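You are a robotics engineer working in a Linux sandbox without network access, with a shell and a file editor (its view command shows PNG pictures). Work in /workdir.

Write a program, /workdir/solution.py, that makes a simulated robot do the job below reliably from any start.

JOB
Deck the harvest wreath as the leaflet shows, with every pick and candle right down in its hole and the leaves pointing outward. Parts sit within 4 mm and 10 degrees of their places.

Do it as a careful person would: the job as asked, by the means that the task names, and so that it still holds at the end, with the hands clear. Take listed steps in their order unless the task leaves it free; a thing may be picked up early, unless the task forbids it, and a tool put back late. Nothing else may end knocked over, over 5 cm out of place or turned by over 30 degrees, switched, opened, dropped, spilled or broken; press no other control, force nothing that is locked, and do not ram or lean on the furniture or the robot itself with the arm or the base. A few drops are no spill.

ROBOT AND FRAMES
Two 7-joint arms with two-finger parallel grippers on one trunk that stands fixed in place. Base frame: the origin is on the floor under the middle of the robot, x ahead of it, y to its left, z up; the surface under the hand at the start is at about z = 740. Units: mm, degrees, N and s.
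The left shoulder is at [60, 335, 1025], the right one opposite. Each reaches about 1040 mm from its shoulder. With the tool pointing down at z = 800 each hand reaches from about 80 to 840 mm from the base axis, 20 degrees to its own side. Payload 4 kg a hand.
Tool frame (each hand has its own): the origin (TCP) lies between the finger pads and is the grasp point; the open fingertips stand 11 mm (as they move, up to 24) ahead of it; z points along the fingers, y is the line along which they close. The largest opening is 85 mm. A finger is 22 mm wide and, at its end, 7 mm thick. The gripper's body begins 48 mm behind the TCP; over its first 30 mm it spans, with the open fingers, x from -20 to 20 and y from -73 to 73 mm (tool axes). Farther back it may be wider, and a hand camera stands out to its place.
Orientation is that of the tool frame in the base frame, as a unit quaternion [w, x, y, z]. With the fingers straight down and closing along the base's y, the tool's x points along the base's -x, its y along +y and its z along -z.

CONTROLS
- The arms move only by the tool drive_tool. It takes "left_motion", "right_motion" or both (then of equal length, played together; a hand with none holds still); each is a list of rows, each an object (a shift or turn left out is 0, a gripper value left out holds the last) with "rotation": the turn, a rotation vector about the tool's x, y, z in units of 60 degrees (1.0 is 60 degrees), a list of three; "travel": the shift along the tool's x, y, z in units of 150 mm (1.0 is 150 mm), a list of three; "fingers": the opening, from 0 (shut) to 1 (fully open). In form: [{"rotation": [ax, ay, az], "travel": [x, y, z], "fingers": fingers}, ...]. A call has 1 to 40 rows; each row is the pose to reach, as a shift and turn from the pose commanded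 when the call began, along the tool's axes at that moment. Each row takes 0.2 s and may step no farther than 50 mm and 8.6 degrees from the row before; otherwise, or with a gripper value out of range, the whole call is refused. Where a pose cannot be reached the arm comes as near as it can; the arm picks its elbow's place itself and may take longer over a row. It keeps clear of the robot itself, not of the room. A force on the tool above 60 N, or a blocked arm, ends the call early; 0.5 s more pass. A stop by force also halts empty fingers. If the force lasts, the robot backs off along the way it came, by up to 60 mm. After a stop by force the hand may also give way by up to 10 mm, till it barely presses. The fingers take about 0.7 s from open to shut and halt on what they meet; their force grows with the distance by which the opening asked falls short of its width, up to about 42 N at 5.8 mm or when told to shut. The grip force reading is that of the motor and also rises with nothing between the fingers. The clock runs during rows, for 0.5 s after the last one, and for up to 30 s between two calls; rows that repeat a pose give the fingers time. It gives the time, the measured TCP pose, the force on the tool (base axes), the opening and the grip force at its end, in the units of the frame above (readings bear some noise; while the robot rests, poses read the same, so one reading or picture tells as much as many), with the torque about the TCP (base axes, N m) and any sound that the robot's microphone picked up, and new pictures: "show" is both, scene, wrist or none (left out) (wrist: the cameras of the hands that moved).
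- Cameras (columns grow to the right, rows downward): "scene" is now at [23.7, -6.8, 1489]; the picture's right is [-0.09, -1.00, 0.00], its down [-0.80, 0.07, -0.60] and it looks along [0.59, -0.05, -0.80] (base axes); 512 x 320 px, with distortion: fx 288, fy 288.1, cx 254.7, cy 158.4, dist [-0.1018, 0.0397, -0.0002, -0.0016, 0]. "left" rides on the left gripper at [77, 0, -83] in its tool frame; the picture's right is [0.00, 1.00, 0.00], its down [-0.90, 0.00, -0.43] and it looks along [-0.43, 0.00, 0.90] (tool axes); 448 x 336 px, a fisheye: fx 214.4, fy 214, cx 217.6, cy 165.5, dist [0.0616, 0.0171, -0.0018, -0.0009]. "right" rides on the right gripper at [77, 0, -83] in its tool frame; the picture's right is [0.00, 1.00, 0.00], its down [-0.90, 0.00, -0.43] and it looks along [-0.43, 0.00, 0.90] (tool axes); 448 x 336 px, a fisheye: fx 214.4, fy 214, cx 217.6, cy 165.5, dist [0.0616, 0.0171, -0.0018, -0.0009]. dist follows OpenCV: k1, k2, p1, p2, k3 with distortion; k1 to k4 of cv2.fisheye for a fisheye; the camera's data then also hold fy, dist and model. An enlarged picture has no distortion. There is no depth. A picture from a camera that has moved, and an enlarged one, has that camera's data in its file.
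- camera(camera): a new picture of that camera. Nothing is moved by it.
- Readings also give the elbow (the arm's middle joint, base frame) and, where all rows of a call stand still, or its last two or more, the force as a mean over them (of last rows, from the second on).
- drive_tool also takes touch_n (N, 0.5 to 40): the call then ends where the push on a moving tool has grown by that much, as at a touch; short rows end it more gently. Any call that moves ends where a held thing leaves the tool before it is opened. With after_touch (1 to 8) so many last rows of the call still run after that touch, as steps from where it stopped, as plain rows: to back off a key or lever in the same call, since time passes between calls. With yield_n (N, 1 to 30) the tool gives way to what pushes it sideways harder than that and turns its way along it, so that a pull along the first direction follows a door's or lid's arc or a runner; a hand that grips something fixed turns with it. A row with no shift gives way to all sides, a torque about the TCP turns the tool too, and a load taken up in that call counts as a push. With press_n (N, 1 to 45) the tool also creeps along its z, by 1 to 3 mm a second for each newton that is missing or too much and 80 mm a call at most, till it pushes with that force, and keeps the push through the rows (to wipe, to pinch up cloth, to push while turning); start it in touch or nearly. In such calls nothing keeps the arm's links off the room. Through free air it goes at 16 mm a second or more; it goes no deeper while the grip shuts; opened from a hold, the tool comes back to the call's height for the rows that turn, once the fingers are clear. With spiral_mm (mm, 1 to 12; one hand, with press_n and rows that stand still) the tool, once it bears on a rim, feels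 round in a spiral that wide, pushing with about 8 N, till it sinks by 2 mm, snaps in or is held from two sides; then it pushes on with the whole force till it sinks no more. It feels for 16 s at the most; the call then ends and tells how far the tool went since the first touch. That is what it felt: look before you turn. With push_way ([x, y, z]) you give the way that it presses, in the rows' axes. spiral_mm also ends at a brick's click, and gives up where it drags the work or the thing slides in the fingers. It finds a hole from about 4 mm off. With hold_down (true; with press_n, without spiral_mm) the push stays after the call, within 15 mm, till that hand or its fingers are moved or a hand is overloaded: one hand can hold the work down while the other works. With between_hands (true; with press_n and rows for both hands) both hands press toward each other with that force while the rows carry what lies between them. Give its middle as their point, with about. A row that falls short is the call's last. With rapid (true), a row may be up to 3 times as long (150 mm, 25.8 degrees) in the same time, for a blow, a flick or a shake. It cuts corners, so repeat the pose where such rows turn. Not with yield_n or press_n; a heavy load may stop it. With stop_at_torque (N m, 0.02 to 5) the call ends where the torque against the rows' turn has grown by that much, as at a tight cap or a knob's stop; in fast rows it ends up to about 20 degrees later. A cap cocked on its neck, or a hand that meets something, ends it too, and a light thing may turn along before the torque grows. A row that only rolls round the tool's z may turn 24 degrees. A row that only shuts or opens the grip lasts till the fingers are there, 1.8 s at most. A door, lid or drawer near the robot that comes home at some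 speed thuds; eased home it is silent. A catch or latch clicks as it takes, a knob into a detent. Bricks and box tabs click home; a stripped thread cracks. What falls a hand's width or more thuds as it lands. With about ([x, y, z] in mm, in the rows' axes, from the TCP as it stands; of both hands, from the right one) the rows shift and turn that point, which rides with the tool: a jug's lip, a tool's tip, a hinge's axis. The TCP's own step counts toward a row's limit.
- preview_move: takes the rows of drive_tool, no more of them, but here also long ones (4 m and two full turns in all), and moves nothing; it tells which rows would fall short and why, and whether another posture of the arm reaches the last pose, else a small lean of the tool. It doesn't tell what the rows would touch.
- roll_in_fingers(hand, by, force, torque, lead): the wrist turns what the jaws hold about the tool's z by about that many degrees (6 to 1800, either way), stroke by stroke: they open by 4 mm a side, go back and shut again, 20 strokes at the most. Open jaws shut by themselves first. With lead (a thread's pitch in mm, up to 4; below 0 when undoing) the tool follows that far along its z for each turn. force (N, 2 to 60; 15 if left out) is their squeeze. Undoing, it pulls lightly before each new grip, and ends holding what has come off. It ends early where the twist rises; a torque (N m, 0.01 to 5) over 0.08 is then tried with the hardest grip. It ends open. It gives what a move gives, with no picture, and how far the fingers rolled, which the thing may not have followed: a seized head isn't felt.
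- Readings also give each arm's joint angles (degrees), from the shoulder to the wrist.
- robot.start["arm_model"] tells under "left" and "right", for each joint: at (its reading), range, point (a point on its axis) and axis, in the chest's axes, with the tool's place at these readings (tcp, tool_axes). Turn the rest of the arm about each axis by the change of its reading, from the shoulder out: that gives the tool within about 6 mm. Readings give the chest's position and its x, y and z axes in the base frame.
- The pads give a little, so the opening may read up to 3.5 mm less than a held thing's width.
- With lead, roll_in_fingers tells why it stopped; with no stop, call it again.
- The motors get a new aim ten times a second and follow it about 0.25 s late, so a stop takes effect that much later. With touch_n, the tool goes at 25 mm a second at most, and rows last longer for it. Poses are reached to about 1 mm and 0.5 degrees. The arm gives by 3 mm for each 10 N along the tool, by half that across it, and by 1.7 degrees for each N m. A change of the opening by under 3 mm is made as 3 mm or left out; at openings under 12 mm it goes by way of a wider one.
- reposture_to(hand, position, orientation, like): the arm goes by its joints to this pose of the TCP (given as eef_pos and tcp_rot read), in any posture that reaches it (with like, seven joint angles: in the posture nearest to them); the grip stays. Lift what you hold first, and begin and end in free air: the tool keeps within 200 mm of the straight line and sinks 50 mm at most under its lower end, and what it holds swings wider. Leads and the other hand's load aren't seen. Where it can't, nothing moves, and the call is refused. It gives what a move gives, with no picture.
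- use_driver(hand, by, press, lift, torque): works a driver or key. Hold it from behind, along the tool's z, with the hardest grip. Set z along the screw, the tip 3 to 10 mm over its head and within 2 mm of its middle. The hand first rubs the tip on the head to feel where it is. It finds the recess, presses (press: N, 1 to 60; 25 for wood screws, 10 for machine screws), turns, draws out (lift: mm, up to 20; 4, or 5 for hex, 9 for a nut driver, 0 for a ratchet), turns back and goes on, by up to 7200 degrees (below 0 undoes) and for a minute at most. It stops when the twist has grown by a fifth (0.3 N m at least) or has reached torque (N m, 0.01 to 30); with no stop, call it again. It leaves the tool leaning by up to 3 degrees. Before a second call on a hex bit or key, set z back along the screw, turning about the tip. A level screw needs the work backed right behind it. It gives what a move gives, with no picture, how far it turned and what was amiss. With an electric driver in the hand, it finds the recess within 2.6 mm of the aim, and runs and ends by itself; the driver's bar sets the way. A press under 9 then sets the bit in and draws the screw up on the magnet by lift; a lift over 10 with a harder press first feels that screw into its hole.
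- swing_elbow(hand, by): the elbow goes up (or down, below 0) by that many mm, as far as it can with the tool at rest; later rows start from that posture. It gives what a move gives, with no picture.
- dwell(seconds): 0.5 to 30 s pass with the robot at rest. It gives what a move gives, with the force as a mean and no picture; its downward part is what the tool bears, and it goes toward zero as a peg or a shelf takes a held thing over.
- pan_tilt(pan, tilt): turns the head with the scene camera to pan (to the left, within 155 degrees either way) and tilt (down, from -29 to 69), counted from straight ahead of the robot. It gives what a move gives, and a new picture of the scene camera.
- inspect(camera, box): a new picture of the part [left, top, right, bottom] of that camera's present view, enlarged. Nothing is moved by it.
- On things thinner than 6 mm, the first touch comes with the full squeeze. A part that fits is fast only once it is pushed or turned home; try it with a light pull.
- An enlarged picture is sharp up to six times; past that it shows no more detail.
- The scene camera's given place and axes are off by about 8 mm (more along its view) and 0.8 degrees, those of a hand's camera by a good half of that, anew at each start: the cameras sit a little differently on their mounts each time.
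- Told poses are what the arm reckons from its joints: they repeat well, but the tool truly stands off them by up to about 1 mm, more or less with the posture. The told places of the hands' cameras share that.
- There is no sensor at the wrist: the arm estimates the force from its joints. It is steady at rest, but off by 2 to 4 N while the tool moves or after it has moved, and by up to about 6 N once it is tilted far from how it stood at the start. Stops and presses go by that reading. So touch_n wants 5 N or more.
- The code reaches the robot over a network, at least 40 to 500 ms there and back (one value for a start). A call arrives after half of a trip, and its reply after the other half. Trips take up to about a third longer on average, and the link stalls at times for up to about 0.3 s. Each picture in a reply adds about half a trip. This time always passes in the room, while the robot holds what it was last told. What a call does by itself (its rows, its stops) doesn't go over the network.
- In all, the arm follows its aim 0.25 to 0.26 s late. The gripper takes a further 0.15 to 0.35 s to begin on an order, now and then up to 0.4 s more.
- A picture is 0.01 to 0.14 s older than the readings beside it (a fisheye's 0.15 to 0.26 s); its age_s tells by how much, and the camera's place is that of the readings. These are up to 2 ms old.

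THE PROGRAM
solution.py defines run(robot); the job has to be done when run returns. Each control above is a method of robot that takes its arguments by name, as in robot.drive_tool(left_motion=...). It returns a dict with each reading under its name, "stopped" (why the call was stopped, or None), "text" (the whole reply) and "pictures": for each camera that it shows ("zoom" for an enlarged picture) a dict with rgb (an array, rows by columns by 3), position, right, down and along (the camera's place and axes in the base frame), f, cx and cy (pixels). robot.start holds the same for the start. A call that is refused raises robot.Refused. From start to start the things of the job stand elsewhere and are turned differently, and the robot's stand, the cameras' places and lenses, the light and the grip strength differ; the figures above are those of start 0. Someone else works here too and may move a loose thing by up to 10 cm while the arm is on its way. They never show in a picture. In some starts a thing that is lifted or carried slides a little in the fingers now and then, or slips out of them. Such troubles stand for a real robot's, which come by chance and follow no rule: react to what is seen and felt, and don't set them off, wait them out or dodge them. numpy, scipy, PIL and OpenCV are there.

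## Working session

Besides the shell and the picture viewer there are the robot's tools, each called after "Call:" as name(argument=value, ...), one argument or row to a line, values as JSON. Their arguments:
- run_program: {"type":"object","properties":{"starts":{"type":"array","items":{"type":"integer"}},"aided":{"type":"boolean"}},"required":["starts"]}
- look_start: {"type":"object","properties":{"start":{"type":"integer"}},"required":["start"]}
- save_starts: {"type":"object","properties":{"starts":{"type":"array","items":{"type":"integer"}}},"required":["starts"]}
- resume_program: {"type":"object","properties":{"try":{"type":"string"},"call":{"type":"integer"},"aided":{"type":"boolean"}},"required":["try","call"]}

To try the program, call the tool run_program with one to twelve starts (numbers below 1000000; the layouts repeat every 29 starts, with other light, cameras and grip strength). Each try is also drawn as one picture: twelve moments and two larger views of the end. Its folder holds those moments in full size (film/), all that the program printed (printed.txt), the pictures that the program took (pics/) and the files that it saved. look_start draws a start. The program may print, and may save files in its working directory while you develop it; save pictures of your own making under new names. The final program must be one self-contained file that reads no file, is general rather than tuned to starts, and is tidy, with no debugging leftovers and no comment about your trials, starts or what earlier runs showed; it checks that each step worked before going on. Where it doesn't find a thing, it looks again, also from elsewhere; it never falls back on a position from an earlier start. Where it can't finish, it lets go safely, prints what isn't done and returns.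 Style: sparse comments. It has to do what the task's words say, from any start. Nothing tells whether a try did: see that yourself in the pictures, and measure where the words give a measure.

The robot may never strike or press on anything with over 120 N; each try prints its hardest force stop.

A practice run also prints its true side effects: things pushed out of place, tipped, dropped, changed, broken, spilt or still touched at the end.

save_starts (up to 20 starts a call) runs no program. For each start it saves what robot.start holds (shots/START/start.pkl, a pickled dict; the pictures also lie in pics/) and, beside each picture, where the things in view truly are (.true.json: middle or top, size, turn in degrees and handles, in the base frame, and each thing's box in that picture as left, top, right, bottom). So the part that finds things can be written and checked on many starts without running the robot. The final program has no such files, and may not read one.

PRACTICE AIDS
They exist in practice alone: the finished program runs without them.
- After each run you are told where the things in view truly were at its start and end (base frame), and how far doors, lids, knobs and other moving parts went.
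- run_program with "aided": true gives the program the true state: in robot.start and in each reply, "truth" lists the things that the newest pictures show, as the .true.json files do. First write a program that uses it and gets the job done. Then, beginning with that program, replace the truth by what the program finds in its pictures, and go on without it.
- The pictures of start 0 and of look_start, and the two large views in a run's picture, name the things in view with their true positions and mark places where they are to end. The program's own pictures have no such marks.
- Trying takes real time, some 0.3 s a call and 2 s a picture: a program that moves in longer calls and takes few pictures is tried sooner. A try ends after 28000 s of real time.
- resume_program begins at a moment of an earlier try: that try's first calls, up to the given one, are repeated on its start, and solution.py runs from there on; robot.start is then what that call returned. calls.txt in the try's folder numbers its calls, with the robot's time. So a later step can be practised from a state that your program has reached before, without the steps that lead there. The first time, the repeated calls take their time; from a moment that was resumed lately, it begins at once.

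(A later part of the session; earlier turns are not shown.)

```bash
cd /workdir; cat src/s1_geom.py src/s2_ring.py
```

```text
"""Decks the harvest wreath: pumpkins, pine cones, leaves, then candles."""
import itertools
from functools import lru_cache

import cv2
import numpy as np
from scipy.ndimage import gaussian_filter, maximum_filter
from scipy.optimize import least_squares
from scipy.spatial import ConvexHull
from scipy.spatial.transform import Rotation

# ---------------------------------------------------------------- geometry

UP = np.array([0.0, 0.0, 1.0])
norm = np.linalg.norm


def unit(v):
    v = np.asarray(v, float)
    return v / np.maximum(norm(v, axis=-1, keepdims=True), 1e-9)


def turn(degrees):
    return Rotation.from_rotvec(np.asarray(degrees, float), degrees=True).as_matrix()


def frame(R=np.eye(3), p=(0, 0, 0)):
    R, p = np.asarray(R, float), np.asarray(p, float)
    T = np.zeros(np.broadcast_shapes(R.shape[:-2], p.shape[:-1]) + (4, 4))
    T[..., :3, :3], T[..., :3, 3], T[..., 3, 3] = R, p, 1
    return T


def from_axes(axes, p):
    return frame(Rotation.from_matrix(np.array(axes, float).T).as_matrix(), p)


def spin(axis, degrees):
    return frame(turn(np.multiply.outer(degrees, np.eye(3)[axis])))


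def shift(p):
    return frame(p=p)


def inv(T):
    R = np.swapaxes(T[..., :3, :3], -1, -2)
    return frame(R, -(R @ T[..., :3, 3:])[..., 0])


def carry(T, X):
    """Points X (n, 3) or one point, moved by one pose or by many."""
    X = np.asarray(X)
    if X.ndim == 1:
        return T[..., :3, :3] @ X + T[..., :3, 3]
    return X @ np.swapaxes(T[..., :3, :3], -1, -2) + T[..., None, :3, 3]


def angle(a, b):
    return np.degrees(np.arccos(np.clip((unit(a) * unit(b)).sum(-1), -1, 1)))


def rotation_between(A, B):
    trace = (A[..., :3, :3] * B[..., :3, :3]).sum((-1, -2))
    return np.degrees(np.arccos(np.clip((trace - 1) / 2, -1, 1)))


def wrap(degrees, period=360):
    return (degrees + period / 2) % period - period / 2


def heading(T):
    return np.degrees(np.arctan2(T[1, 0], T[0, 0]))


def level(x, y, z, yaw):
    return frame(turn(yaw * UP), (x, y, z))


def pointing(z):
    """Poses whose z is the given direction."""
    z = unit(z)
    x = unit(np.cross(np.where(np.abs(z[..., 1:2]) < 0.9, (0, 1, 0), (1, 0, 0)), z))
    return frame(np.stack([x, np.cross(z, x), z], -1))


def swung(pose, pivot, direction):
    """The pose turned about a pivot, by the shortest way, till its z has that direction."""
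    rotation = turn(unit(np.cross(pose[:3, 2], direction)) * angle(pose[:3, 2], direction))
    return frame(rotation, pivot) @ shift(-pivot) @ pose


def circle(n):
    a = np.arange(n) * 2 * np.pi / n
    return np.c_[np.cos(a), np.sin(a), np.zeros(n)]


def directions(n):
    i = np.arange(n)
    z = 1 - (2 * i + 1) / n
    r = np.sqrt(1 - z * z)
    return np.c_[r * np.cos(2.39996 * i), r * np.sin(2.39996 * i), z]


def lattice(*axes):
    return np.stack(np.meshgrid(*axes, indexing='ij'), -1).astype(float)


def box_distance(X, lo, hi):
    x, y, z = (np.maximum(lo[i] - X[..., i], X[..., i] - hi[i]) for i in range(3))
    outside = np.sqrt(np.maximum(x, 0) ** 2 + np.maximum(y, 0) ** 2 + np.maximum(z, 0) ** 2)
    return outside + np.minimum(np.maximum(np.maximum(x, y), z), 0)


def box_corners(lo, hi):
    return lattice(*zip(lo, hi)).reshape(-1, 3)


def box_surface(lo, hi, step):
    X = lattice(*[np.linspace(a, b, int(np.ceil((b - a) / step)) + 1) for a, b in zip(lo, hi)]).reshape(-1, 3)
    return X[box_distance(X, lo, hi) > -1e-6]


class Outline:
    """Signed distance to a plane polygon."""

    def __init__(self, polygon):
        self.origin = polygon.min(0) - 45
        size = ((np.ptp(polygon, axis=0) + 90) * 4).astype(int)
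        inside = np.zeros(size[::-1], np.uint8)
        cv2.fillPoly(inside, [np.round((polygon - self.origin) * 4).astype(np.int32)], 1)
        self.table = (cv2.distanceTransform(1 - inside, cv2.DIST_L2, 0) - cv2.distanceTransform(inside, cv2.DIST_L2, 0)) / 4

    def __call__(self, a, b):
        i = np.clip(((b - self.origin[1]) * 4 + 0.5).astype(int), 0, self.table.shape[0] - 1)
        j = np.clip(((a - self.origin[0]) * 4 + 0.5).astype(int), 0, self.table.shape[1] - 1)
        return self.table[i, j]


def mirrored(half):
    half = np.array(half, float)
    return np.r_[half, half[::-1] * (-1, 1)]


class Lathe:
    """A round piece about the part's z, given as (radius, height) pairs."""
    convex = True

    def __init__(self, colour, profile, rough=0.3):
        self.colour, self.profile, self.rough = colour, np.array(profile, float), rough
        self.outline = Outline(mirrored(profile))
        self.vertices = np.concatenate([circle(20) * r + UP * z for r, z in profile])
        r, z = self.profile.T
        heights = np.linspace(z[0], z[-1], int(np.ptp(z) / 4) + 2)
        self.surface = np.concatenate([circle(12) * np.interp(h, z, r) + UP * h for h in heights])
        self.middle = UP * np.average(heights, weights=np.interp(heights, z, r))

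    def distance(self, X):
        return self.outline(np.hypot(X[..., 0], X[..., 1]), X[..., 2])

    def nearness(self, eye):
        return self.middle[2] * np.sign(eye[2] - 30)


class Blade:
    """The leaf itself: a dished sheet that rises along the part's x."""
    convex, rough = False, 0.5
    HALF = [(3, -0.5), (6.5, -3), (10, -2), (13.3, 0.5), (17, 1.8), (20, 3.3), (18, 7.3), (14.7, 11), (18.5, 14.7),
            (20.3, 18.5), (22.4, 26.3), (14.7, 27.2), (7.7, 24.3), (7.3, 29.5), (5.6, 34.3), (0.2, 42)]
    ROOT = shift((7, 0, 32)) @ spin(1, -35.0)

    def __init__(self, colour):
        self.colour = colour
        edge = mirrored(self.HALF)
        self.outline = Outline(edge)
        self.vertices = self.on_sheet(edge)
        inner = lattice(np.arange(-20, 21, 4), np.arange(0, 41, 4)).reshape(-1, 2)
        inner = self.on_sheet(inner[self.outline(*inner.T) < -1])
        self.surface = np.r_[self.vertices, inner]
        self.middle = inner.mean(0)

    @staticmethod
    def dish(across, along):
        return 0.0034 * np.minimum((along - 19) ** 2, 600) + 0.0058 * np.minimum(across ** 2, 520) - 1.6

    def on_sheet(self, P):
        return carry(self.ROOT, np.c_[P[:, 1], P[:, 0], self.dish(*P.T)])

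    def distance(self, X):
        along, across, off = np.moveaxis(carry(inv(self.ROOT), X), -1, 0)
        return np.hypot(np.maximum(self.outline(across, along), 0), off - self.dish(across, along)) - 1

    def nearness(self, eye):
        return 99 * np.sign(eye[0] - 7)


class Shape:
    """A kind of part. Its origin is the tip that goes into the hole; the first piece is the showy one.

    It is gripped within a span of heights, where it has that width. Rests are the tilts at which it can be laid down.
    """

    def __init__(self, name, pieces, span, width, rests, depth=18, blob=8):
        self.name, self.pieces, self.depth, self.blob = name, pieces, depth, blob
        self.span, self.width, self.rests = span, width, rests
        self.round = pieces[0].convex
        self.surface = np.concatenate([p.surface for p in pieces])
        self.middle, self.anchor = pieces[0].middle, np.mean(span) * UP
        self.radius = norm(self.surface - self.middle, axis=1).max()

    def turned_by(self, A, B):
        return angle(A[..., :3, 2], B[..., :3, 2]) if self.round else rotation_between(A, B)

    def moved_by(self, A, B):
        return norm(carry(A, self.anchor) - carry(B, self.anchor), axis=-1)

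    def distance(self, X):
        return np.min([piece.distance(X) for piece in self.pieces], 0)


PIN = Lathe('pin', [(3, 0), (4, 2), (4, 18)])
STEM = Lathe('stem', [(2.9, 44), (2.2, 52)])
SLEEVE = Lathe('sleeve', [(7.5, 18), (7.5, 33.7), (6, 34.7)])
PUMPKIN = [(7, 18), (12.5, 19.9), (15.5, 22), (17.5, 26.5), (17.9, 32), (17.4, 37), (15.8, 41.5), (10, 45)]
CONE = [(10, 18), (14.4, 27), (16, 37), (14.8, 47), (10.5, 57), (5, 66), (1, 69)]
CANDLE = [(10.5, 0), (10.5, 78), (9, 84), (2, 87)]
SHAPES = {
    'orange': Shape('orange pumpkin', (Lathe('orange', PUMPKIN, 0.6), PIN, STEM), (29, 34), 36.7, (60, 75)),
    'white': Shape('white pumpkin', (Lathe('white', PUMPKIN, 0.6), PIN, STEM), (29, 34), 36.7, (60, 75)),
    'cone': Shape('pine cone', (Lathe('cone', CONE, 1.0), PIN), (33, 43), 33.7, (72,)),
    'red': Shape('red leaf', (Blade('red'), SLEEVE, PIN), (20, 34), 15.0, (55, 70, 85, 100, 112), blob=6),
    'yellow': Shape('yellow leaf', (Blade('yellow'), SLEEVE, PIN), (20, 34), 15.0, (55, 70, 85, 100, 112), blob=6),
    'candle': Shape('candle', (Lathe('wax', CANDLE),), (40, 78), 20.7, (0, 90), depth=21, blob=7),
}

# The leaflet's view from above, clockwise from the far hole, and its steps.
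PATTERN = ['orange', 'red', 'candle', 'cone', 'white', 'yellow', 'candle', 'cone'] * 2
STEPS = [('white', 'orange'), ('cone',), ('yellow', 'red'), ('candle',)]

# The ring's frame is the middle of its top face; each hole's x points outward.
RING_TOP, RING_HEIGHT = 775.0, 26.0
HOLES = spin(2, -22.5 * np.arange(16)) @ shift((102, 0, 0))
RIMS = np.array([14.7 if kind == 'candle' else 8.4 for kind in PATTERN])

# The board's frame is the middle of its top face.
BOARD_SIZE, BOARD_THICK, RACK_HEIGHT = np.array([140.0, 340.0]), 9.0, 20.0
RACK_HOLES = np.array([[(a, side * y, RACK_HEIGHT), (b, side * y, RACK_HEIGHT)] for side in (-1, 1)
                       for a, b, y in ((-105, -35, 190), (-105, -35, 275), (35, 105, 190), (40, 105, 275))], float)
RACKS = [(a - (edge, edge, RACK_HEIGHT), b + (edge, edge, 0)) for (a, b), edge in zip(RACK_HOLES, (13.3, 13.3, 13.3, 20.5) * 2)]
LEAFLET_FOOT, LEAFLET_LEAN, LEAFLET_SIZE = 170.0, 30.0, (210.0, 300.0)


def tip_reach(opening):
    """How far the fingertips stand ahead of the TCP."""
    return 11 + 57.15 * (np.sqrt(1 - ((opening / 2 - 5.4) / 57.15) ** 2) - 0.76)


def hand_boxes(narrow, wide):
    """The gripper as (lo, hi, sampling step), over all openings from narrow to wide."""
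    a, b, front, back = narrow / 2, wide / 2, tip_reach(narrow), tip_reach(wide)
    finger = [((-11, a, back - 39), (11, b + 7, front), 3.5),
              ((-8, a + 7, back - 45), (8, b + 13.5, front - 6.5), 4.5),
              ((-18, a + 1, back - 58), (18, b + 15, front - 39), 7),
              ((-14, a + 15, back - 60), (14, b + 32, front - 44), 8),
              ((-19, 0, -52), (19, min(b + 40, 72), back - 58), 10)]
    other = [((lo[0], -hi[1], lo[2]), (hi[0], -lo[1], hi[2]), step) for lo, hi, step in finger]
    body = [((-20, -71, -95), (20, 71, -48), 14),
            ((-36, -40, -150), (36, 40, -72), 18),
            ((36, -16, -125), (96, 16, -70), 14),
            ((-62, -18, -128), (-36, 18, -82), 16),
            ((36, -46, -185), (82, 46, -140), 22)]
    return finger + other + body


@lru_cache(maxsize=None)
def hand_points(narrow, wide):
    """Points all over the gripper and its wrist, each with a radius."""
    boxes = hand_boxes(narrow, wide)
    clouds = [box_surface(*box) for box in boxes] + [np.outer(np.arange(-160, -330, -30), UP)]
    radii = [max(0, box[2] - 5) * 0.35 for box in boxes] + [52]
    return np.concatenate(clouds).astype(np.float32), np.repeat(radii, [len(c) for c in clouds]).astype(np.float32)


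def hand_corners(width):
    corners = np.concatenate([box_corners(lo, hi) for lo, hi, _ in hand_boxes(width, width + 4)])
    return corners[ConvexHull(corners).vertices].astype(np.float32)


def hand_distance(X, narrow, wide):
    wrist = np.hypot(np.hypot(X[..., 0], X[..., 1]), X[..., 2] - np.clip(X[..., 2], -320, -160)) - 50
    return np.min([box_distance(X, lo, hi) for lo, hi, _ in hand_boxes(narrow, wide)] + [wrist], 0)


class Part:
    def __init__(self, kind, pose, quality=0.0, evidence=0.0):
        self.kind, self.shape, self.pose = kind, SHAPES[kind], pose
        self.quality, self.evidence = quality, evidence
        self.hole = None

    @property
    def middle(self):
        return carry(self.pose, self.shape.middle)

    @property
    def tilt(self):
        return angle(self.pose[:3, 2], UP)


class World:
    """What stands on the table, as distances."""
    FAR = 30.0

    def __init__(self, ring):
        self.ring = ring
        self.board = shift(-RING_HEIGHT * UP) @ level(*ring[:3, 3], 0)
        self.leaflet = self.board @ shift((LEAFLET_FOOT - 10, 0, -BOARD_THICK))
        self.leaflet_width = LEAFLET_SIZE[0] + 70
        self.parts = []

    @property
    def table(self):
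        return self.board[2, 3] - BOARD_THICK

    def seat(self, hole):
        return self.ring @ HOLES[hole] @ shift(-SHAPES[PATTERN[hole]].depth * UP)

    def empty_holes(self, kinds=SHAPES):
        filled = [part.hole for part in self.parts]
        return [hole for hole, kind in enumerate(PATTERN) if kind in kinds and hole not in filled]

    def loose(self, kinds=SHAPES):
        return [part for part in self.parts if part.kind in kinds and part.hole is None]

    def seating(self, part, hole=None):
        """How far the part stands beside the hole's middle, how far above its seat, and by how much it is turned."""
        hole = part.hole if hole is None else hole
        x, y, z = carry(inv(part.pose), self.mouths()[hole])
        astray = 0 if part.shape.round else heading(inv(self.seat(hole)) @ part.pose)
        return np.array([np.hypot(x, y), part.shape.depth - z, abs(astray)])

    def sits_right(self, part):
        return (self.seating(part) < (4.5, 2.8, 6.5)).all()

    def note_seats(self):
        """Gives their holes to those parts that stand in one of their kind."""
        for part in self.loose():
            for hole in self.empty_holes([part.kind]):
                aside, high, _ = self.seating(part, hole)
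                if aside < 4.5 and -5 < high < part.shape.depth - 2 and part.tilt < 18:
                    part.hole = hole

    def move_ring(self, ring):
        for part in self.parts:
            if part.hole is not None:
                part.pose = ring @ inv(self.ring) @ part.pose
        self.ring = ring

    def mouths(self):
        """The middles of all holes in the ring and the racks."""
        return np.r_[(self.ring @ HOLES)[:, :3, 3], carry(self.board, RACK_HOLES.reshape(-1, 3))]

    def sunk(self, pose):
        """How deep a part at this pose stands in a hole."""
        mouths = self.mouths()
        x, y, z = carry(inv(pose), mouths[norm(mouths - pose[:3, 3], axis=1).argmin()])
        return z if np.hypot(x, y) < 5 and 2 < z < 27 and pose[2, 2] > 0.9 else 0.0

    def seats_near(self, shape, middle):
        """Upright poses in those holes that put the part's middle near this place."""
        poses = []
        for mouth in self.mouths():
            pose = level(*mouth - shape.depth * UP, np.degrees(np.arctan2(*(middle - mouth)[1::-1])))
            if norm((carry(pose, shape.middle) - middle) * (1, 1, 0.3)) < 12:
                poses.append(pose)
        return poses

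    def leaflet_distance(self, X):
        L = carry(inv(self.leaflet @ spin(1, LEAFLET_LEAN)).astype(X.dtype), X)
        return box_distance(L, (0, -self.leaflet_width, -99), (150, self.leaflet_width, LEAFLET_SIZE[1]))

    def fixed_distance(self, X):
        B = carry(inv(self.board).astype(X.dtype), X)
        d = np.minimum(X[:, 2] - self.table, self.leaflet_distance(X))
        low = np.flatnonzero(B[:, 2] < RING_HEIGHT + 20 + self.FAR)
        if len(low):
            B, R = B[low], X[low] - self.ring[:3, 3]
            section = np.c_[np.hypot(R[:, 0], R[:, 1]), np.zeros(len(R)), R[:, 2]]
            near = np.minimum(box_distance(section, (81, -99, -22), (123, 99, -4)) - 4.5,
                              box_distance(B, (*-BOARD_SIZE, -99), (*BOARD_SIZE, 0)))
            lo, hi = B.min(0) - self.FAR, B.max(0) + self.FAR
            for box in RACKS:
                if (box[0] < hi).all() and (box[1] > lo).all():
                    near = np.minimum(near, box_distance(B, *box))
            d[low] = np.minimum(d[low], near)
        return d

    def parts_distance(self, X, skip=None):
        d = np.full(len(X), self.FAR * 3)
        low = np.flatnonzero(X[:, 2] < self.table + 105 + self.FAR * 3)
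        L = X[low]
        for part in self.parts:
            if part is not skip:
                off = L - part.middle.astype(X.dtype)
                rough = np.sqrt(np.einsum('ij,ij->i', off, off)) - part.shape.radius
                near = np.flatnonzero(rough < 15)
                rough[near] = part.shape.distance(carry(inv(part.pose), L[near]))
                d[low] = np.minimum(d[low], rough)
        return d

    def distance(self, X, skip=None):
        flat = X.reshape(-1, 3)
        return np.minimum(self.fixed_distance(flat), self.parts_distance(flat, skip)).reshape(X.shape[:-1])

    def hand_clearance(self, tools, narrow, wide, skip=None):
        points, radii = hand_points(round(narrow), round(wide))
        return (self.distance(carry(tools.astype(np.float32), points), skip) - radii).min(-1)


# ---------------------------------------------------------------- pictures, ring and board

def camera_pose(picture):
    return from_axes([picture['right'], picture['down'], picture['along']], picture['position'])


TABLE, BOARD, MOSS = (141, 160, 140), (180, 152, 113), (140, 144, 80)


def tones(rgb):
    """Redness, blueness and brightness, on a log scale."""
    r, g, b = np.moveaxis(np.log(np.asarray(rgb, np.float32) + 8), -1, 0)
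    return np.stack([r - g, b - g, g], -1)


def balanced(rgb):
    """The picture without its colour cast, judged by the table, the board and the moss."""
    usual, gain = np.array([TABLE, BOARD, MOSS], float), np.ones(3)
    pixels = rgb[::6, ::6].reshape(-1, 3) + 1.0
    for reach in (0.16, 0.1, 0.06, 0.05):
        apart = norm((tones(pixels * gain)[:, None] - tones(usual)) * (1, 1, 0.12), axis=-1)
        plain = apart.min(1) < reach
        if plain.mean() > 0.05:
            gain = np.median(usual[apart.argmin(1)[plain]] / pixels[plain], 0)
    return (rgb * (1 + (gain / gain.mean() - 1) * (1 - (rgb / 255) ** 6))).astype(np.float32)


class View:
    """An undistorted picture, its camera's pose and where no gripper hides the scene."""

    def __init__(self, rgb, f, centre, pose, open=None):
        self.rgb, self.f, self.centre, self.pose = rgb, f, np.array(centre, float), pose
        self.open = np.ones(rgb.shape[:2], np.uint8) if open is None else open

    @classmethod
    def of(cls, picture, pose):
        return cls(balanced(picture['rgb']), picture['f'], (picture['cx'], picture['cy']), pose)

    def hide_hand(self, tool, opening):
        for lo, hi, _ in hand_boxes(opening, opening)[:11]:
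            corners = carry(tool, box_corners(np.subtract(lo, 1), np.add(hi, 1)))
            if self.depth(corners).min() > 5:
                cv2.fillConvexPoly(self.open, cv2.convexHull(self.project(corners).astype(np.int32)), 0)

    def close_up(self, target, radius, grain):
        """The same view turned to the target, with so many mm to a pixel there."""
        n = int(radius / grain)
        near = View(self.rgb, norm(target - self.eye) / grain, (n, n), shift(self.eye) @ pointing(target - self.eye))
        uv = self.project(self.eye + 500 * near.rays(lattice(*[np.arange(2 * n + 1)] * 2)[..., ::-1]))
        blur = 0.4 * self.f / near.f
        near.rgb = lookup(cv2.GaussianBlur(self.rgb, (0, 0), blur) if blur > 0.6 else self.rgb, uv)
        near.open = (lookup(self.open.astype(np.float32), uv) > 0.99).astype(np.uint8)
        return near

    @property
    def eye(self):
        return self.pose[:3, 3]

    def depth(self, X):
        return (X - self.eye) @ self.pose[:3, 2]

    def project(self, X):
        x = (X - self.eye) @ self.pose[:3, :3]
        return x[..., :2] / np.maximum(x[..., 2:], 1) * self.f + self.centre

    def rays(self, uv):
        return unit(np.concatenate([(uv - self.centre) / self.f, np.ones(uv.shape[:-1] + (1,))], -1) @ self.pose[:3, :3].T)

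    def on_plane(self, uv, z):
        d = self.rays(uv)
        return self.eye + d * ((z - self.eye[2]) / d[..., 2:])

    def sample(self, X, image=None):
        return lookup(self.rgb if image is None else image, self.project(X))

    def shows(self, X):
        return self.sample(X, self.open) > 0


def lookup(image, uv):
    flat = uv.reshape(-1, 2).astype(np.float32)
    padded = np.resize(flat, (len(flat) // 1024 + 1, 1024, 2))
    values = cv2.remap(image, padded, None, cv2.INTER_LINEAR).reshape((-1,) + image.shape[2:])
    return values[:len(flat)].reshape(uv.shape[:-1] + image.shape[2:])


def is_moss(rgb):
    r, g, b = np.moveaxis(rgb, -1, 0)
    return (r < 1.1 * g) & (r > 0.7 * g) & (b < 0.72 * g) & (g > 35)


def spot_ring(view, around, reach):
    """The middle of the ring's green top, or None."""
    steps = np.arange(-reach - 150, reach + 150, 2.0)
    X = lattice(around[0] + steps, around[1] + steps, [around[2]])[:, :, 0]
    moss = is_moss(view.sample(X)).astype(np.float32)
    r = norm(lattice(np.arange(-146, 147, 2), np.arange(-146, 147, 2)), axis=-1)
    band, beside = np.abs(r - 102) < 19, np.abs(np.abs(r - 102) - 35) < 9
    score = cv2.filter2D(moss, -1, band / band.sum() - beside / beside.sum(), borderType=cv2.BORDER_CONSTANT)
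    return X[np.unravel_index(score.argmax(), score.shape)] if score.max() > 0.2 else None


def find_rim(view, centre, radius, reach):
    """The middle of a hole's brass rim in the ring's top plane, or None."""
    spokes = circle(40)
    if view.shows(centre + spokes * radius).mean() < 0.4:
        return None
    steps = np.arange(-reach, reach + 0.1, 0.6)
    tries = centre + lattice(steps, steps, [0]).reshape(-1, 1, 3)

    def on_rim(centres):
        outside, inside = view.sample(centres + spokes * (radius + 1.6)), view.sample(centres + spokes * (radius - 1.1))
        step = (inside - outside) / (outside[..., 1:2] + 10)
        brass = (step[..., 0] - step[..., 1] > 0.06) | (step[..., 0] > 0.15)
        return is_moss(outside) & brass & (step[..., 0] > -0.2)

    centre = tries[cv2.GaussianBlur(on_rim(tries).sum(1).astype(np.float32).reshape(len(steps), -1), (0, 0), 0.8).argmax(), 0]
    radii = radius + np.arange(-1.1, 1.51, 0.1)
    for _ in range(3):
        good = spokes[on_rim(centre)]
        if len(good) < 20:
            return None
        slope = norm(np.gradient(view.sample(centre + good[:, None] * radii[:, None]), axis=1), axis=2) ** 4 + 1e-9
        edge = (slope * radii).sum(1) / slope.sum(1)
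        fit = least_squares(lambda x: np.r_[good[:, :2] @ x[:2] + x[2] - edge, x[2] - radius], (0, 0, radius),
                            loss='soft_l1', f_scale=0.1)
        centre = centre + (*fit.x[:2], 0)
    return centre if np.median(np.abs(fit.fun)) < 0.25 and abs(fit.x[2] - radius) < 0.9 else None


def find_rims(view, ring, holes, reach):
    found = {i: find_rim(view, (ring @ HOLES[i])[:3, 3], RIMS[i], reach) for i in holes}
    holes = [i for i in found if found[i] is not None]
    return holes, np.array([found[i] for i in holes])


def find_ring(view, ring, holes, reach):
    """Those of these empty holes that show in a view of the whole ring, and their middles."""
    middle = spot_ring(view, ring[:3, 3], reach)
    if middle is None:
        return [], []
    rings = shift(middle) @ spin(2, heading(ring) + np.arange(-45, 45, 0.5))
    inner = np.concatenate([carry(HOLES[i], circle(12) * RIMS[i] * k) for i in holes for k in (0.15, 0.4)])
    light = view.sample(carry(rings, inner))[..., 1].mean(1)
    darkest = [i for i in np.argsort(light) if light[i] == light[max(i - 20, 0):i + 21].min()]
    return max((find_rims(view, rings[i], holes, 6) for i in darkest[:4]), key=lambda found: len(found[0]))


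def adjust_ring(ring, holes, centres):
    """The ring moved in its plane so that these holes lie at these centres."""
    def posed(x):
        return shift((x[0], x[1], 0)) @ ring @ spin(2, x[2])

    def misses(x):
        return np.r_[((posed(x) @ HOLES[holes])[:, :2, 3] - centres[:, :2]).ravel(), 0.2 * x[2]]

    return posed(least_squares(misses, np.zeros(3), loss='soft_l1', f_scale=0.3).x)


def calibrate(sightings, ring):
    """From rims seen in several views: the ring's pose, the camera's error on its mount and the worst miss."""
    def unpack(x):
        return level(*x[:4]), frame(turn(x[7:]), x[4:7])

    def misses(x):
        posed, error = unpack(x)
        out = [0.6 * (x[2] - RING_TOP), 0.12 * x[4:7], 1.2 * x[7:]]
        for view, holes, uv in sightings:
            seen = carry(inv(view.pose @ error), (posed @ HOLES[holes])[:, :3, 3])
            miss = seen[:, :2] - (uv - view.centre) / view.f * seen[:, 2:]
            out += [3 * (miss - miss.mean(0)).ravel(), 2 * miss.mean(0)]
        return np.hstack(out)

    start = np.r_[ring[:3, 3], heading(ring), np.zeros(6)]
    start = least_squares(misses, start, loss='soft_l1').x
    fit = least_squares(misses, start, loss='cauchy', f_scale=1.5)
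    return *unpack(fit.x), np.abs(fit.fun[7:]).max() / 2


def surfaces(view):
    """Masks of the table, of wood and of paper."""
    red, blue, light = np.moveaxis(tones(cv2.blur(view.rgb, (3, 3))), -1, 0)
    masks = (red < -0.04) & (blue > -0.3), (red > 0.06) & (red < 0.3) & (blue < -0.2), (red > -0.02) & (blue > -0.2) & (light > 4.8)
    return [(mask * view.open).astype(np.float32) for mask in masks]


def align(views, borders, pose, points, normals, thickness):
    """The pose slid over the table till these edge points lie where each view's border map falls from 1 to -1."""
    for reach in (50, 20, 8, 5):
        P, N, s = carry(pose, points), normals @ pose[:3, :3].T, np.linspace(-reach, reach, 41)
        rows, offsets = [], []
        for view, border in zip(views, borders):
            edge = P - np.outer(((view.eye - P) * N).sum(1) > 0, thickness * UP)
            side = view.sample(edge[:, None] + N[:, None] * s[:, None], border)
            crossing = np.cumsum(side, 1).argmax(1)
            near = np.take_along_axis(side, np.clip(crossing[:, None] + (-6, -2, 3, 7), 0, 40), 1)
            good = near @ (1, 1, -1, -1) > 3
            rows.append(np.c_[normals[:, :2], np.cross(points, normals)[:, 2] * np.pi / 180][good])
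            offsets.append(s[crossing[good]] + reach / 40)
        rows, offsets = np.concatenate(rows), np.concatenate(offsets)
        if len(rows) < 20:
            return None
        x = least_squares(lambda x: np.r_[rows @ x - offsets, 0.01 * x], np.zeros(3), loss='soft_l1', f_scale=0.5).x
        pose = pose @ level(x[0], x[1], 0, x[2])
    return pose


def find_board(views, board):
    borders = [wood - table for table, wood, _ in map(surfaces, views)]
    (a, b), t = BOARD_SIZE, np.linspace(-0.95, 0.95, 40)[:, None]
    sides = [((a, 0, 0), (0, b, 0)), ((-a, 0, 0), (0, b, 0)), ((0, b, 0), (a, 0, 0)), ((0, -b, 0), (a, 0, 0))]
    points = np.concatenate([middle + t * along for middle, along in sides])
    return align(views, borders, board, points, np.repeat(unit([middle for middle, _ in sides]), 40, 0), BOARD_THICK)


def find_leaflet(views, leaflet):
    """The middle of the leaflet's foot, or None."""
    borders = [paper - table for table, _, paper in map(surfaces, views)]
    across = np.outer(np.arange(-320, 321, 4), (0, 1, 0))
    leaflet = align(views, borders, leaflet, across[20:-20:2], np.tile((-1, 0, 0), (len(across[20:-20:2]), 1)), 0)
    if leaflet is None:
        return None
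    margin = carry(leaflet @ spin(1, LEAFLET_LEAN), across + 4 * UP)
    paper = np.sign(sum(view.sample(margin, border) for view, border in zip(views, borders)))
    return leaflet @ shift(across[np.convolve(paper, np.ones(int(LEAFLET_SIZE[0] / 2)), 'same').argmax()])
```

```bash
cd /workdir; cat src/s3_parts.py
```

```text
# ---------------------------------------------------------------- parts in pictures

# Each material from its shadow to its highlight, and how far it strays in redness and blueness.
SHADES = {
    'orange': ([(105, 52, 13), (200, 105, 31), (235, 156, 76), (255, 195, 115)], (0.07, 0.12)),
    'white': ([(110, 96, 72), (199, 183, 154), (230, 227, 212), (255, 255, 250)], (0.03, 0.045)),
    'stem': ([(45, 38, 18), (108, 95, 55), (160, 148, 98)], (0.1, 0.16)),
    'cone': ([(25, 14, 6), (59, 40, 26), (115, 83, 58), (170, 126, 92)], (0.055, 0.065)),
    'red': ([(110, 38, 25), (199, 71, 47), (226, 98, 62), (250, 135, 105)], (0.12, 0.11)),
    'yellow': ([(120, 88, 22), (226, 174, 58), (250, 212, 85), (255, 248, 135)], (0.06, 0.13)),
    'sleeve': ([(45, 31, 21), (89, 64, 47), (141, 102, 79), (175, 130, 100)], (0.035, 0.035)),
    'wax': ([(95, 70, 33), (163, 128, 67), (213, 176, 100), (250, 228, 145), (255, 254, 205), (255, 255, 232)], (0.04, 0.06)),
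    'pin': ([(80, 63, 42), (201, 170, 124), (250, 220, 165), (255, 245, 200)], (0.035, 0.04)),
    'rack': ([(80, 58, 32), (125, 93, 56), (229, 191, 131), (255, 228, 166), (255, 248, 190)], (0.035, 0.05)),
    'table': ([(30, 35, 28), TABLE, (190, 210, 190)], (0.03, 0.03)),
    'moss': ([(30, 32, 17), MOSS, (175, 180, 105)], (0.03, 0.05)),
}
TONE_FIRST, TONE_STEP, TONE_BINS = np.array([-0.4, -1.9, 2.2]), np.array([0.025, 0.035, 0.1]), (76, 64, 38)
SURE = 2.5


def tone_bins(rgb):
    index = np.round((tones(rgb) - TONE_FIRST) / TONE_STEP).astype(int)
    return np.ravel_multi_index(np.moveaxis(index, -1, 0), TONE_BINS, mode='clip')


def density(bins, spread):
    counts = np.bincount(bins.ravel(), minlength=np.prod(TONE_BINS)).reshape(TONE_BINS).astype(np.float32)
    return gaussian_filter(counts / max(bins.size, 1), spread / TONE_STEP, mode='constant').ravel()


@lru_cache(maxsize=None)
def material(colour):
    shades, spread = SHADES[colour]
    run = np.concatenate([np.geomspace(a, b, 40) for a, b in zip(shades, shades[1:])])
    return density(tone_bins(run), np.array([*spread, 0.12]))


def odds_maps(view, colours, context):
    """For each material, the log odds that a pixel shows it rather than what the context shows."""
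    bins = tone_bins(view.rgb)
    usual = density(bins[(view.open > 0) & context], np.array([0.025, 0.035, 0.1])) + 1e-5
    maps = {}
    for colour in colours:
        others = 0.02 * sum(material(other) for other in SHADES if other != colour)
        odds = np.clip(np.log((material(colour) + 5e-7) / (usual + others)), -SURE, SURE)
        maps[colour] = odds[bins] * view.open
    return maps


class Sight:
    """A close-up of one part, ready for comparing it with the part's shape."""

    def __init__(self, view, shape, middle, grain, slack=0.3):
        self.view, self.shape, self.grain, self.slack = view.close_up(middle, shape.radius + 22, grain), shape, grain, slack
        apart = norm(lattice(*[np.arange(len(self.view.rgb))] * 2) - self.view.centre, axis=-1) * grain
        maps = odds_maps(self.view, [p.colour for p in shape.pieces], apart > shape.radius + 3)
        self.odds = [maps[p.colour] for p in shape.pieces]
        self.stack = np.array([np.zeros_like(self.odds[0])] + self.odds)

    def outlines(self, pose, sunk):
        """The pieces' outlines from the farthest to the nearest; what is sunk in a hole is left out."""
        eye = (self.view.eye - pose[:3, 3]) @ pose[:3, :3]
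        for i, piece in sorted(enumerate(self.shape.pieces), key=lambda item: item[1].nearness(eye)):
            if piece.vertices[-1, 2] > sunk + 4:
                X = carry(pose, np.maximum(piece.vertices, (-99, -99, sunk)))
                uv = self.view.project(X)
                order = cv2.convexHull(uv.astype(np.float32), returnPoints=False)[:, 0] if piece.convex else slice(None)
                yield i, X[order], uv[order]

    def paint(self, outlines):
        labels = np.zeros(self.view.open.shape, np.uint8)
        for i, _, uv in outlines:
            cv2.fillPoly(labels, [(uv * 8).astype(np.int32)], i + 1, shift=3)
        return labels.ravel()

    def evidence(self, pose, sunk):
        """The odds summed over the part's picture, per square mm."""
        labels = self.paint(self.outlines(pose, sunk))
        inside = np.flatnonzero(labels)
        return self.stack.reshape(len(self.stack), -1)[labels[inside], inside].sum() * self.grain ** 2

    def edges(self, pose, sunk, reach):
        """Points of the outline with their normals, and how far (mm) and how surely the true edge lies from them."""
        outlines = list(self.outlines(pose, sunk))
        labels, found = self.paint(outlines).reshape(self.view.open.shape), []
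        layer = np.zeros(5, np.float32)
        layer[[i + 1 for i, _, _ in outlines]] = np.arange(len(outlines)) + 1
        layers, s = layer[labels], np.linspace(-reach, reach, 25)
        for rank, (i, X, uv) in enumerate(outlines, 1):
            X, step = np.r_[X, X[:1]], np.roll(uv, -1, 0) - uv
            run = np.r_[0, np.cumsum(norm(step, axis=1))] * self.grain
            at = np.arange(0.6, run[-1], 1.5)
            side = np.searchsorted(run, at) - 1
            P = X[side] + (X[side + 1] - X[side]) * ((at - run[side]) / np.diff(run)[side])[:, None]
            normals = unit(step[side, ::-1] * (1, -1)) * np.sign(cv2.contourArea(uv.astype(np.float32), True))
            lines = self.view.project(P)[:, None] + normals[:, None] * np.r_[s, -0.9, 1.2][:, None] / self.grain
            within, beyond = lookup(layers, lines[:, -2:]).T
            keep = (within == rank) & (beyond <= rank - 1) & (lookup(self.view.open, lines[:, -2:]).min(1) > 0)
            if sunk and self.shape.pieces[i].colour == 'wax':
                # A hole's rim has nearly the colour of the wax.
                collar = carry(pose, sunk * UP)
                keep &= (norm(self.view.on_plane(lines[:, 12], collar[2]) - collar, axis=1) > 16) | (P[:, 2] > collar[2] + 50)
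            lines = lines[keep, :-2]
            if not len(lines):
                continue
            odds, seen = lookup(self.odds[i], lines), lookup(self.view.open, lines)
            slope = norm(np.gradient(lookup(self.view.rgb, lines), axis=1), axis=2) * seen
            score = (np.cumsum(odds, 1) - odds / 2) * 0.3 + 3 * slope / (slope.max(1, keepdims=True) + 6 * reach / 4)
            weights = np.exp(score - score.max(1, keepdims=True))
            weights /= weights.sum(1, keepdims=True)
            offset = weights @ s
            doubt = np.sqrt(np.maximum(weights @ s ** 2 - offset ** 2, 0)) + 9 * np.maximum(np.abs(offset) - 0.8 * reach, 0)
            found.append((P[keep], normals[keep], offset, np.hypot(doubt, self.shape.pieces[i].rough), np.full(len(offset), i)))
        return [np.concatenate(column) for column in zip(*found)] if found else None


def refine(sights, pose, sunk=0.0, reaches=(7, 5, 4, 3, 2.5, 2, 2), trust=None):
    """The pose at which the part's outlines lie on the edges in all sights, and the share that does in each.

    With trust (three mm, three degrees) the first pose counts as a measurement that is so good.
    """
    shape = sights[0].shape
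    shares, drift = np.zeros(len(sights)), np.zeros(6 + 2 * len(sights))
    spread = np.r_[(5, 5, 5, 8.6, 8.6, 8.6) if trust is None else trust] * np.repeat((1, np.pi / 180), 3)
    prior = np.diag(1 / np.r_[spread, np.repeat([sight.slack for sight in sights], 2)] ** 2)
    for reach in reaches:
        middle, rows, misses, sigmas = carry(pose, shape.middle if trust is None else shape.anchor), [], [], []
        for k, sight in enumerate(sights):
            edges = sight.edges(pose, sunk, reach)
            if edges is not None:
                X, normals, offset, sigma, _ = edges
                view = sight.view
                x = carry(inv(view.pose), X)
                push = np.c_[normals, -(normals * x[:, :2]).sum(1) / x[:, 2]] @ view.pose[:3, :3].T * (view.f * sight.grain / x[:, 2:])
                row = np.zeros((len(X), 6 + 2 * len(sights)))
                row[:, :6], row[:, 6 + 2 * k:8 + 2 * k] = np.c_[push, np.cross(X - middle, push)], normals
                rows.append(row), misses.append(offset), sigmas.append(sigma)
                shares[k] = np.mean((np.abs(offset) < 0.7 + sigma) & (sigma < 1.3))
        if not rows:
            break
        J, miss, sigma = map(np.concatenate, (rows, misses, sigmas))
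        step = np.zeros(J.shape[1])
        for k in range(4):
            weights = 0.1 / sigma ** 2 / (1 + ((miss - J @ step) / (sigma + reach / (2 + 3 * k))) ** 2) ** 2
            step = np.linalg.solve(J.T @ (J * weights[:, None]) + prior, J.T @ (weights * miss) - prior @ drift)
        if trust is not None:
            drift[:6] += step[:6]
        pose = frame(turn(np.degrees(step[3:6])), middle + step[:3]) @ shift(-middle) @ pose
    return pose, shares


@lru_cache(maxsize=None)
def orientations(is_round):
    if is_round:
        return pointing(directions(260))
    return (pointing(directions(110))[:, None] @ spin(2, np.arange(0, 360, 20.0))).reshape(-1, 4, 4)


def spot_parts(views, kinds, world):
    """For each kind, the places where several views show its colour, the likeliest first."""
    X = carry(world.board, lattice(np.arange(-480, 300, 5), np.arange(-640, 640, 5), np.arange(-6, 76, 5))).astype(np.float32)
    seen, votes = np.zeros(X.shape[:3], np.float32), np.zeros((len(kinds),) + X.shape[:3], np.float32)
    for view in views:
        shown = view.shows(X)
        if not shown.any():
            continue
        uv, scale = view.project(X[shown]), view.f / np.median(view.depth(X[shown]))
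        maps = odds_maps(view, [SHAPES[kind].pieces[0].colour for kind in kinds], True)
        seen += shown
        for kind, odds, vote in zip(kinds, maps.values(), votes):
            vote[shown] += np.log(lookup(cv2.GaussianBlur((odds > 0.3).astype(np.float32), (0, 0), SHAPES[kind].blob * scale), uv) + 0.03)
    for kind, vote in zip(kinds, votes):
        score = np.exp(vote / np.maximum(seen, 1)) * (seen > 1)
        peaks = (score > 0.25) & (score == maximum_filter(score, 5))
        spots = X[peaks][np.argsort(-score[peaks])].astype(float)
        bulk = -SHAPES[kind].distance(SHAPES[kind].middle[None])[0]
        yield kind, spots[(world.fixed_distance(spots) > bulk - 7) & (world.leaflet_distance(spots) > 6)]


def best_views(views, middle, radius):
    """Up to four views that show this ball whole, sharply and from different sides."""
    shown = {view: view.shows(middle + radius * directions(30)).mean() for view in views}
    left, chosen = [view for view in views if shown[view] > 0.55], []
    while left and len(chosen) < 4:
        def worth(view):
            apart = min([angle(view.eye - middle, other.eye - middle) for other in chosen] + [35])
            return shown[view] ** 4 * (apart + 8) * np.sqrt(view.f / view.depth(middle))
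        chosen.append(max(left, key=worth))
        left.remove(chosen[-1])
    return [view for i, view in enumerate(chosen) if i < 2 or shown[view] > 0.8]


def centred(sights, middle):
    """The point that lies in the middle of the part's colour in all sights."""
    for _ in range(4):
        A, b = 0.01 * np.eye(3), 0.01 * middle
        for sight in sights:
            uv = np.argwhere(sight.odds[0] > 0.3)[:, ::-1]
            weights = np.exp(-(norm(uv - sight.view.project(middle), axis=1) * sight.grain / 24) ** 4)
            if weights.sum() > 20:
                ray = sight.view.rays(weights @ uv / weights.sum())
                across = np.eye(3) - np.outer(ray, ray)
                A, b = A + across, b + across @ sight.view.eye
        middle = np.linalg.solve(A, b)
    return middle


def fit_part(views, kind, middle, world, guesses=()):
    """The part of this kind that best explains the views near that place, or None."""
    shape = SHAPES[kind]
    views = best_views(views, middle, 0.8 * shape.radius)
    if len(views) < 2:
        return None
    coarse = [Sight(view, shape, middle, 1.3) for view in views]
    if not shape.round:
        middle = centred(coarse, middle)
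    poses = shift(middle) @ orientations(shape.round) @ shift(-shape.middle)
    poses = poses[world.fixed_distance(carry(poses, shape.surface[::9]).reshape(-1, 3)).reshape(len(poses), -1).min(1) > -11]
    scores = np.array([sum(sight.evidence(pose, 0) for sight in coarse) for pose in poses])
    starts = list(guesses) + world.seats_near(shape, middle)
    for _ in range(4 if shape.round else 7):
        if len(poses) and scores.max() > 0:
            starts.append(poses[scores.argmax()])
            other = shape.turned_by(poses, starts[-1]) > 35
            poses, scores = poses[other], scores[other]
    fine = [Sight(view, shape, middle, 0.5) for view in views]
    fits = [judged(fine, kind, refine(fine, pose, world.sunk(pose))[0], world) for pose in starts]
    return max(fits, key=lambda part: part.evidence, default=None)


def judged(sights, kind, pose, world):
    """The part at this pose, with how well the pictures and the things around it bear that out."""
    sunk, surface = world.sunk(pose), SHAPES[kind].surface
    pose, shares = refine(sights, pose, sunk, (2,))
    gap = world.fixed_distance(carry(pose, surface[surface[:, 2] > (sunk + 3 if sunk else -1)])).min()
    astray = max(-gap - 2.5, 0) + (0 if sunk else max(gap - 4, 0))
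    evidence = np.mean([sight.evidence(pose, sunk) for sight in sights]) / SURE + 400 * shares.mean() - 25 * astray - 8 * astray ** 2
    return Part(kind, pose, shares.mean(), evidence)
```

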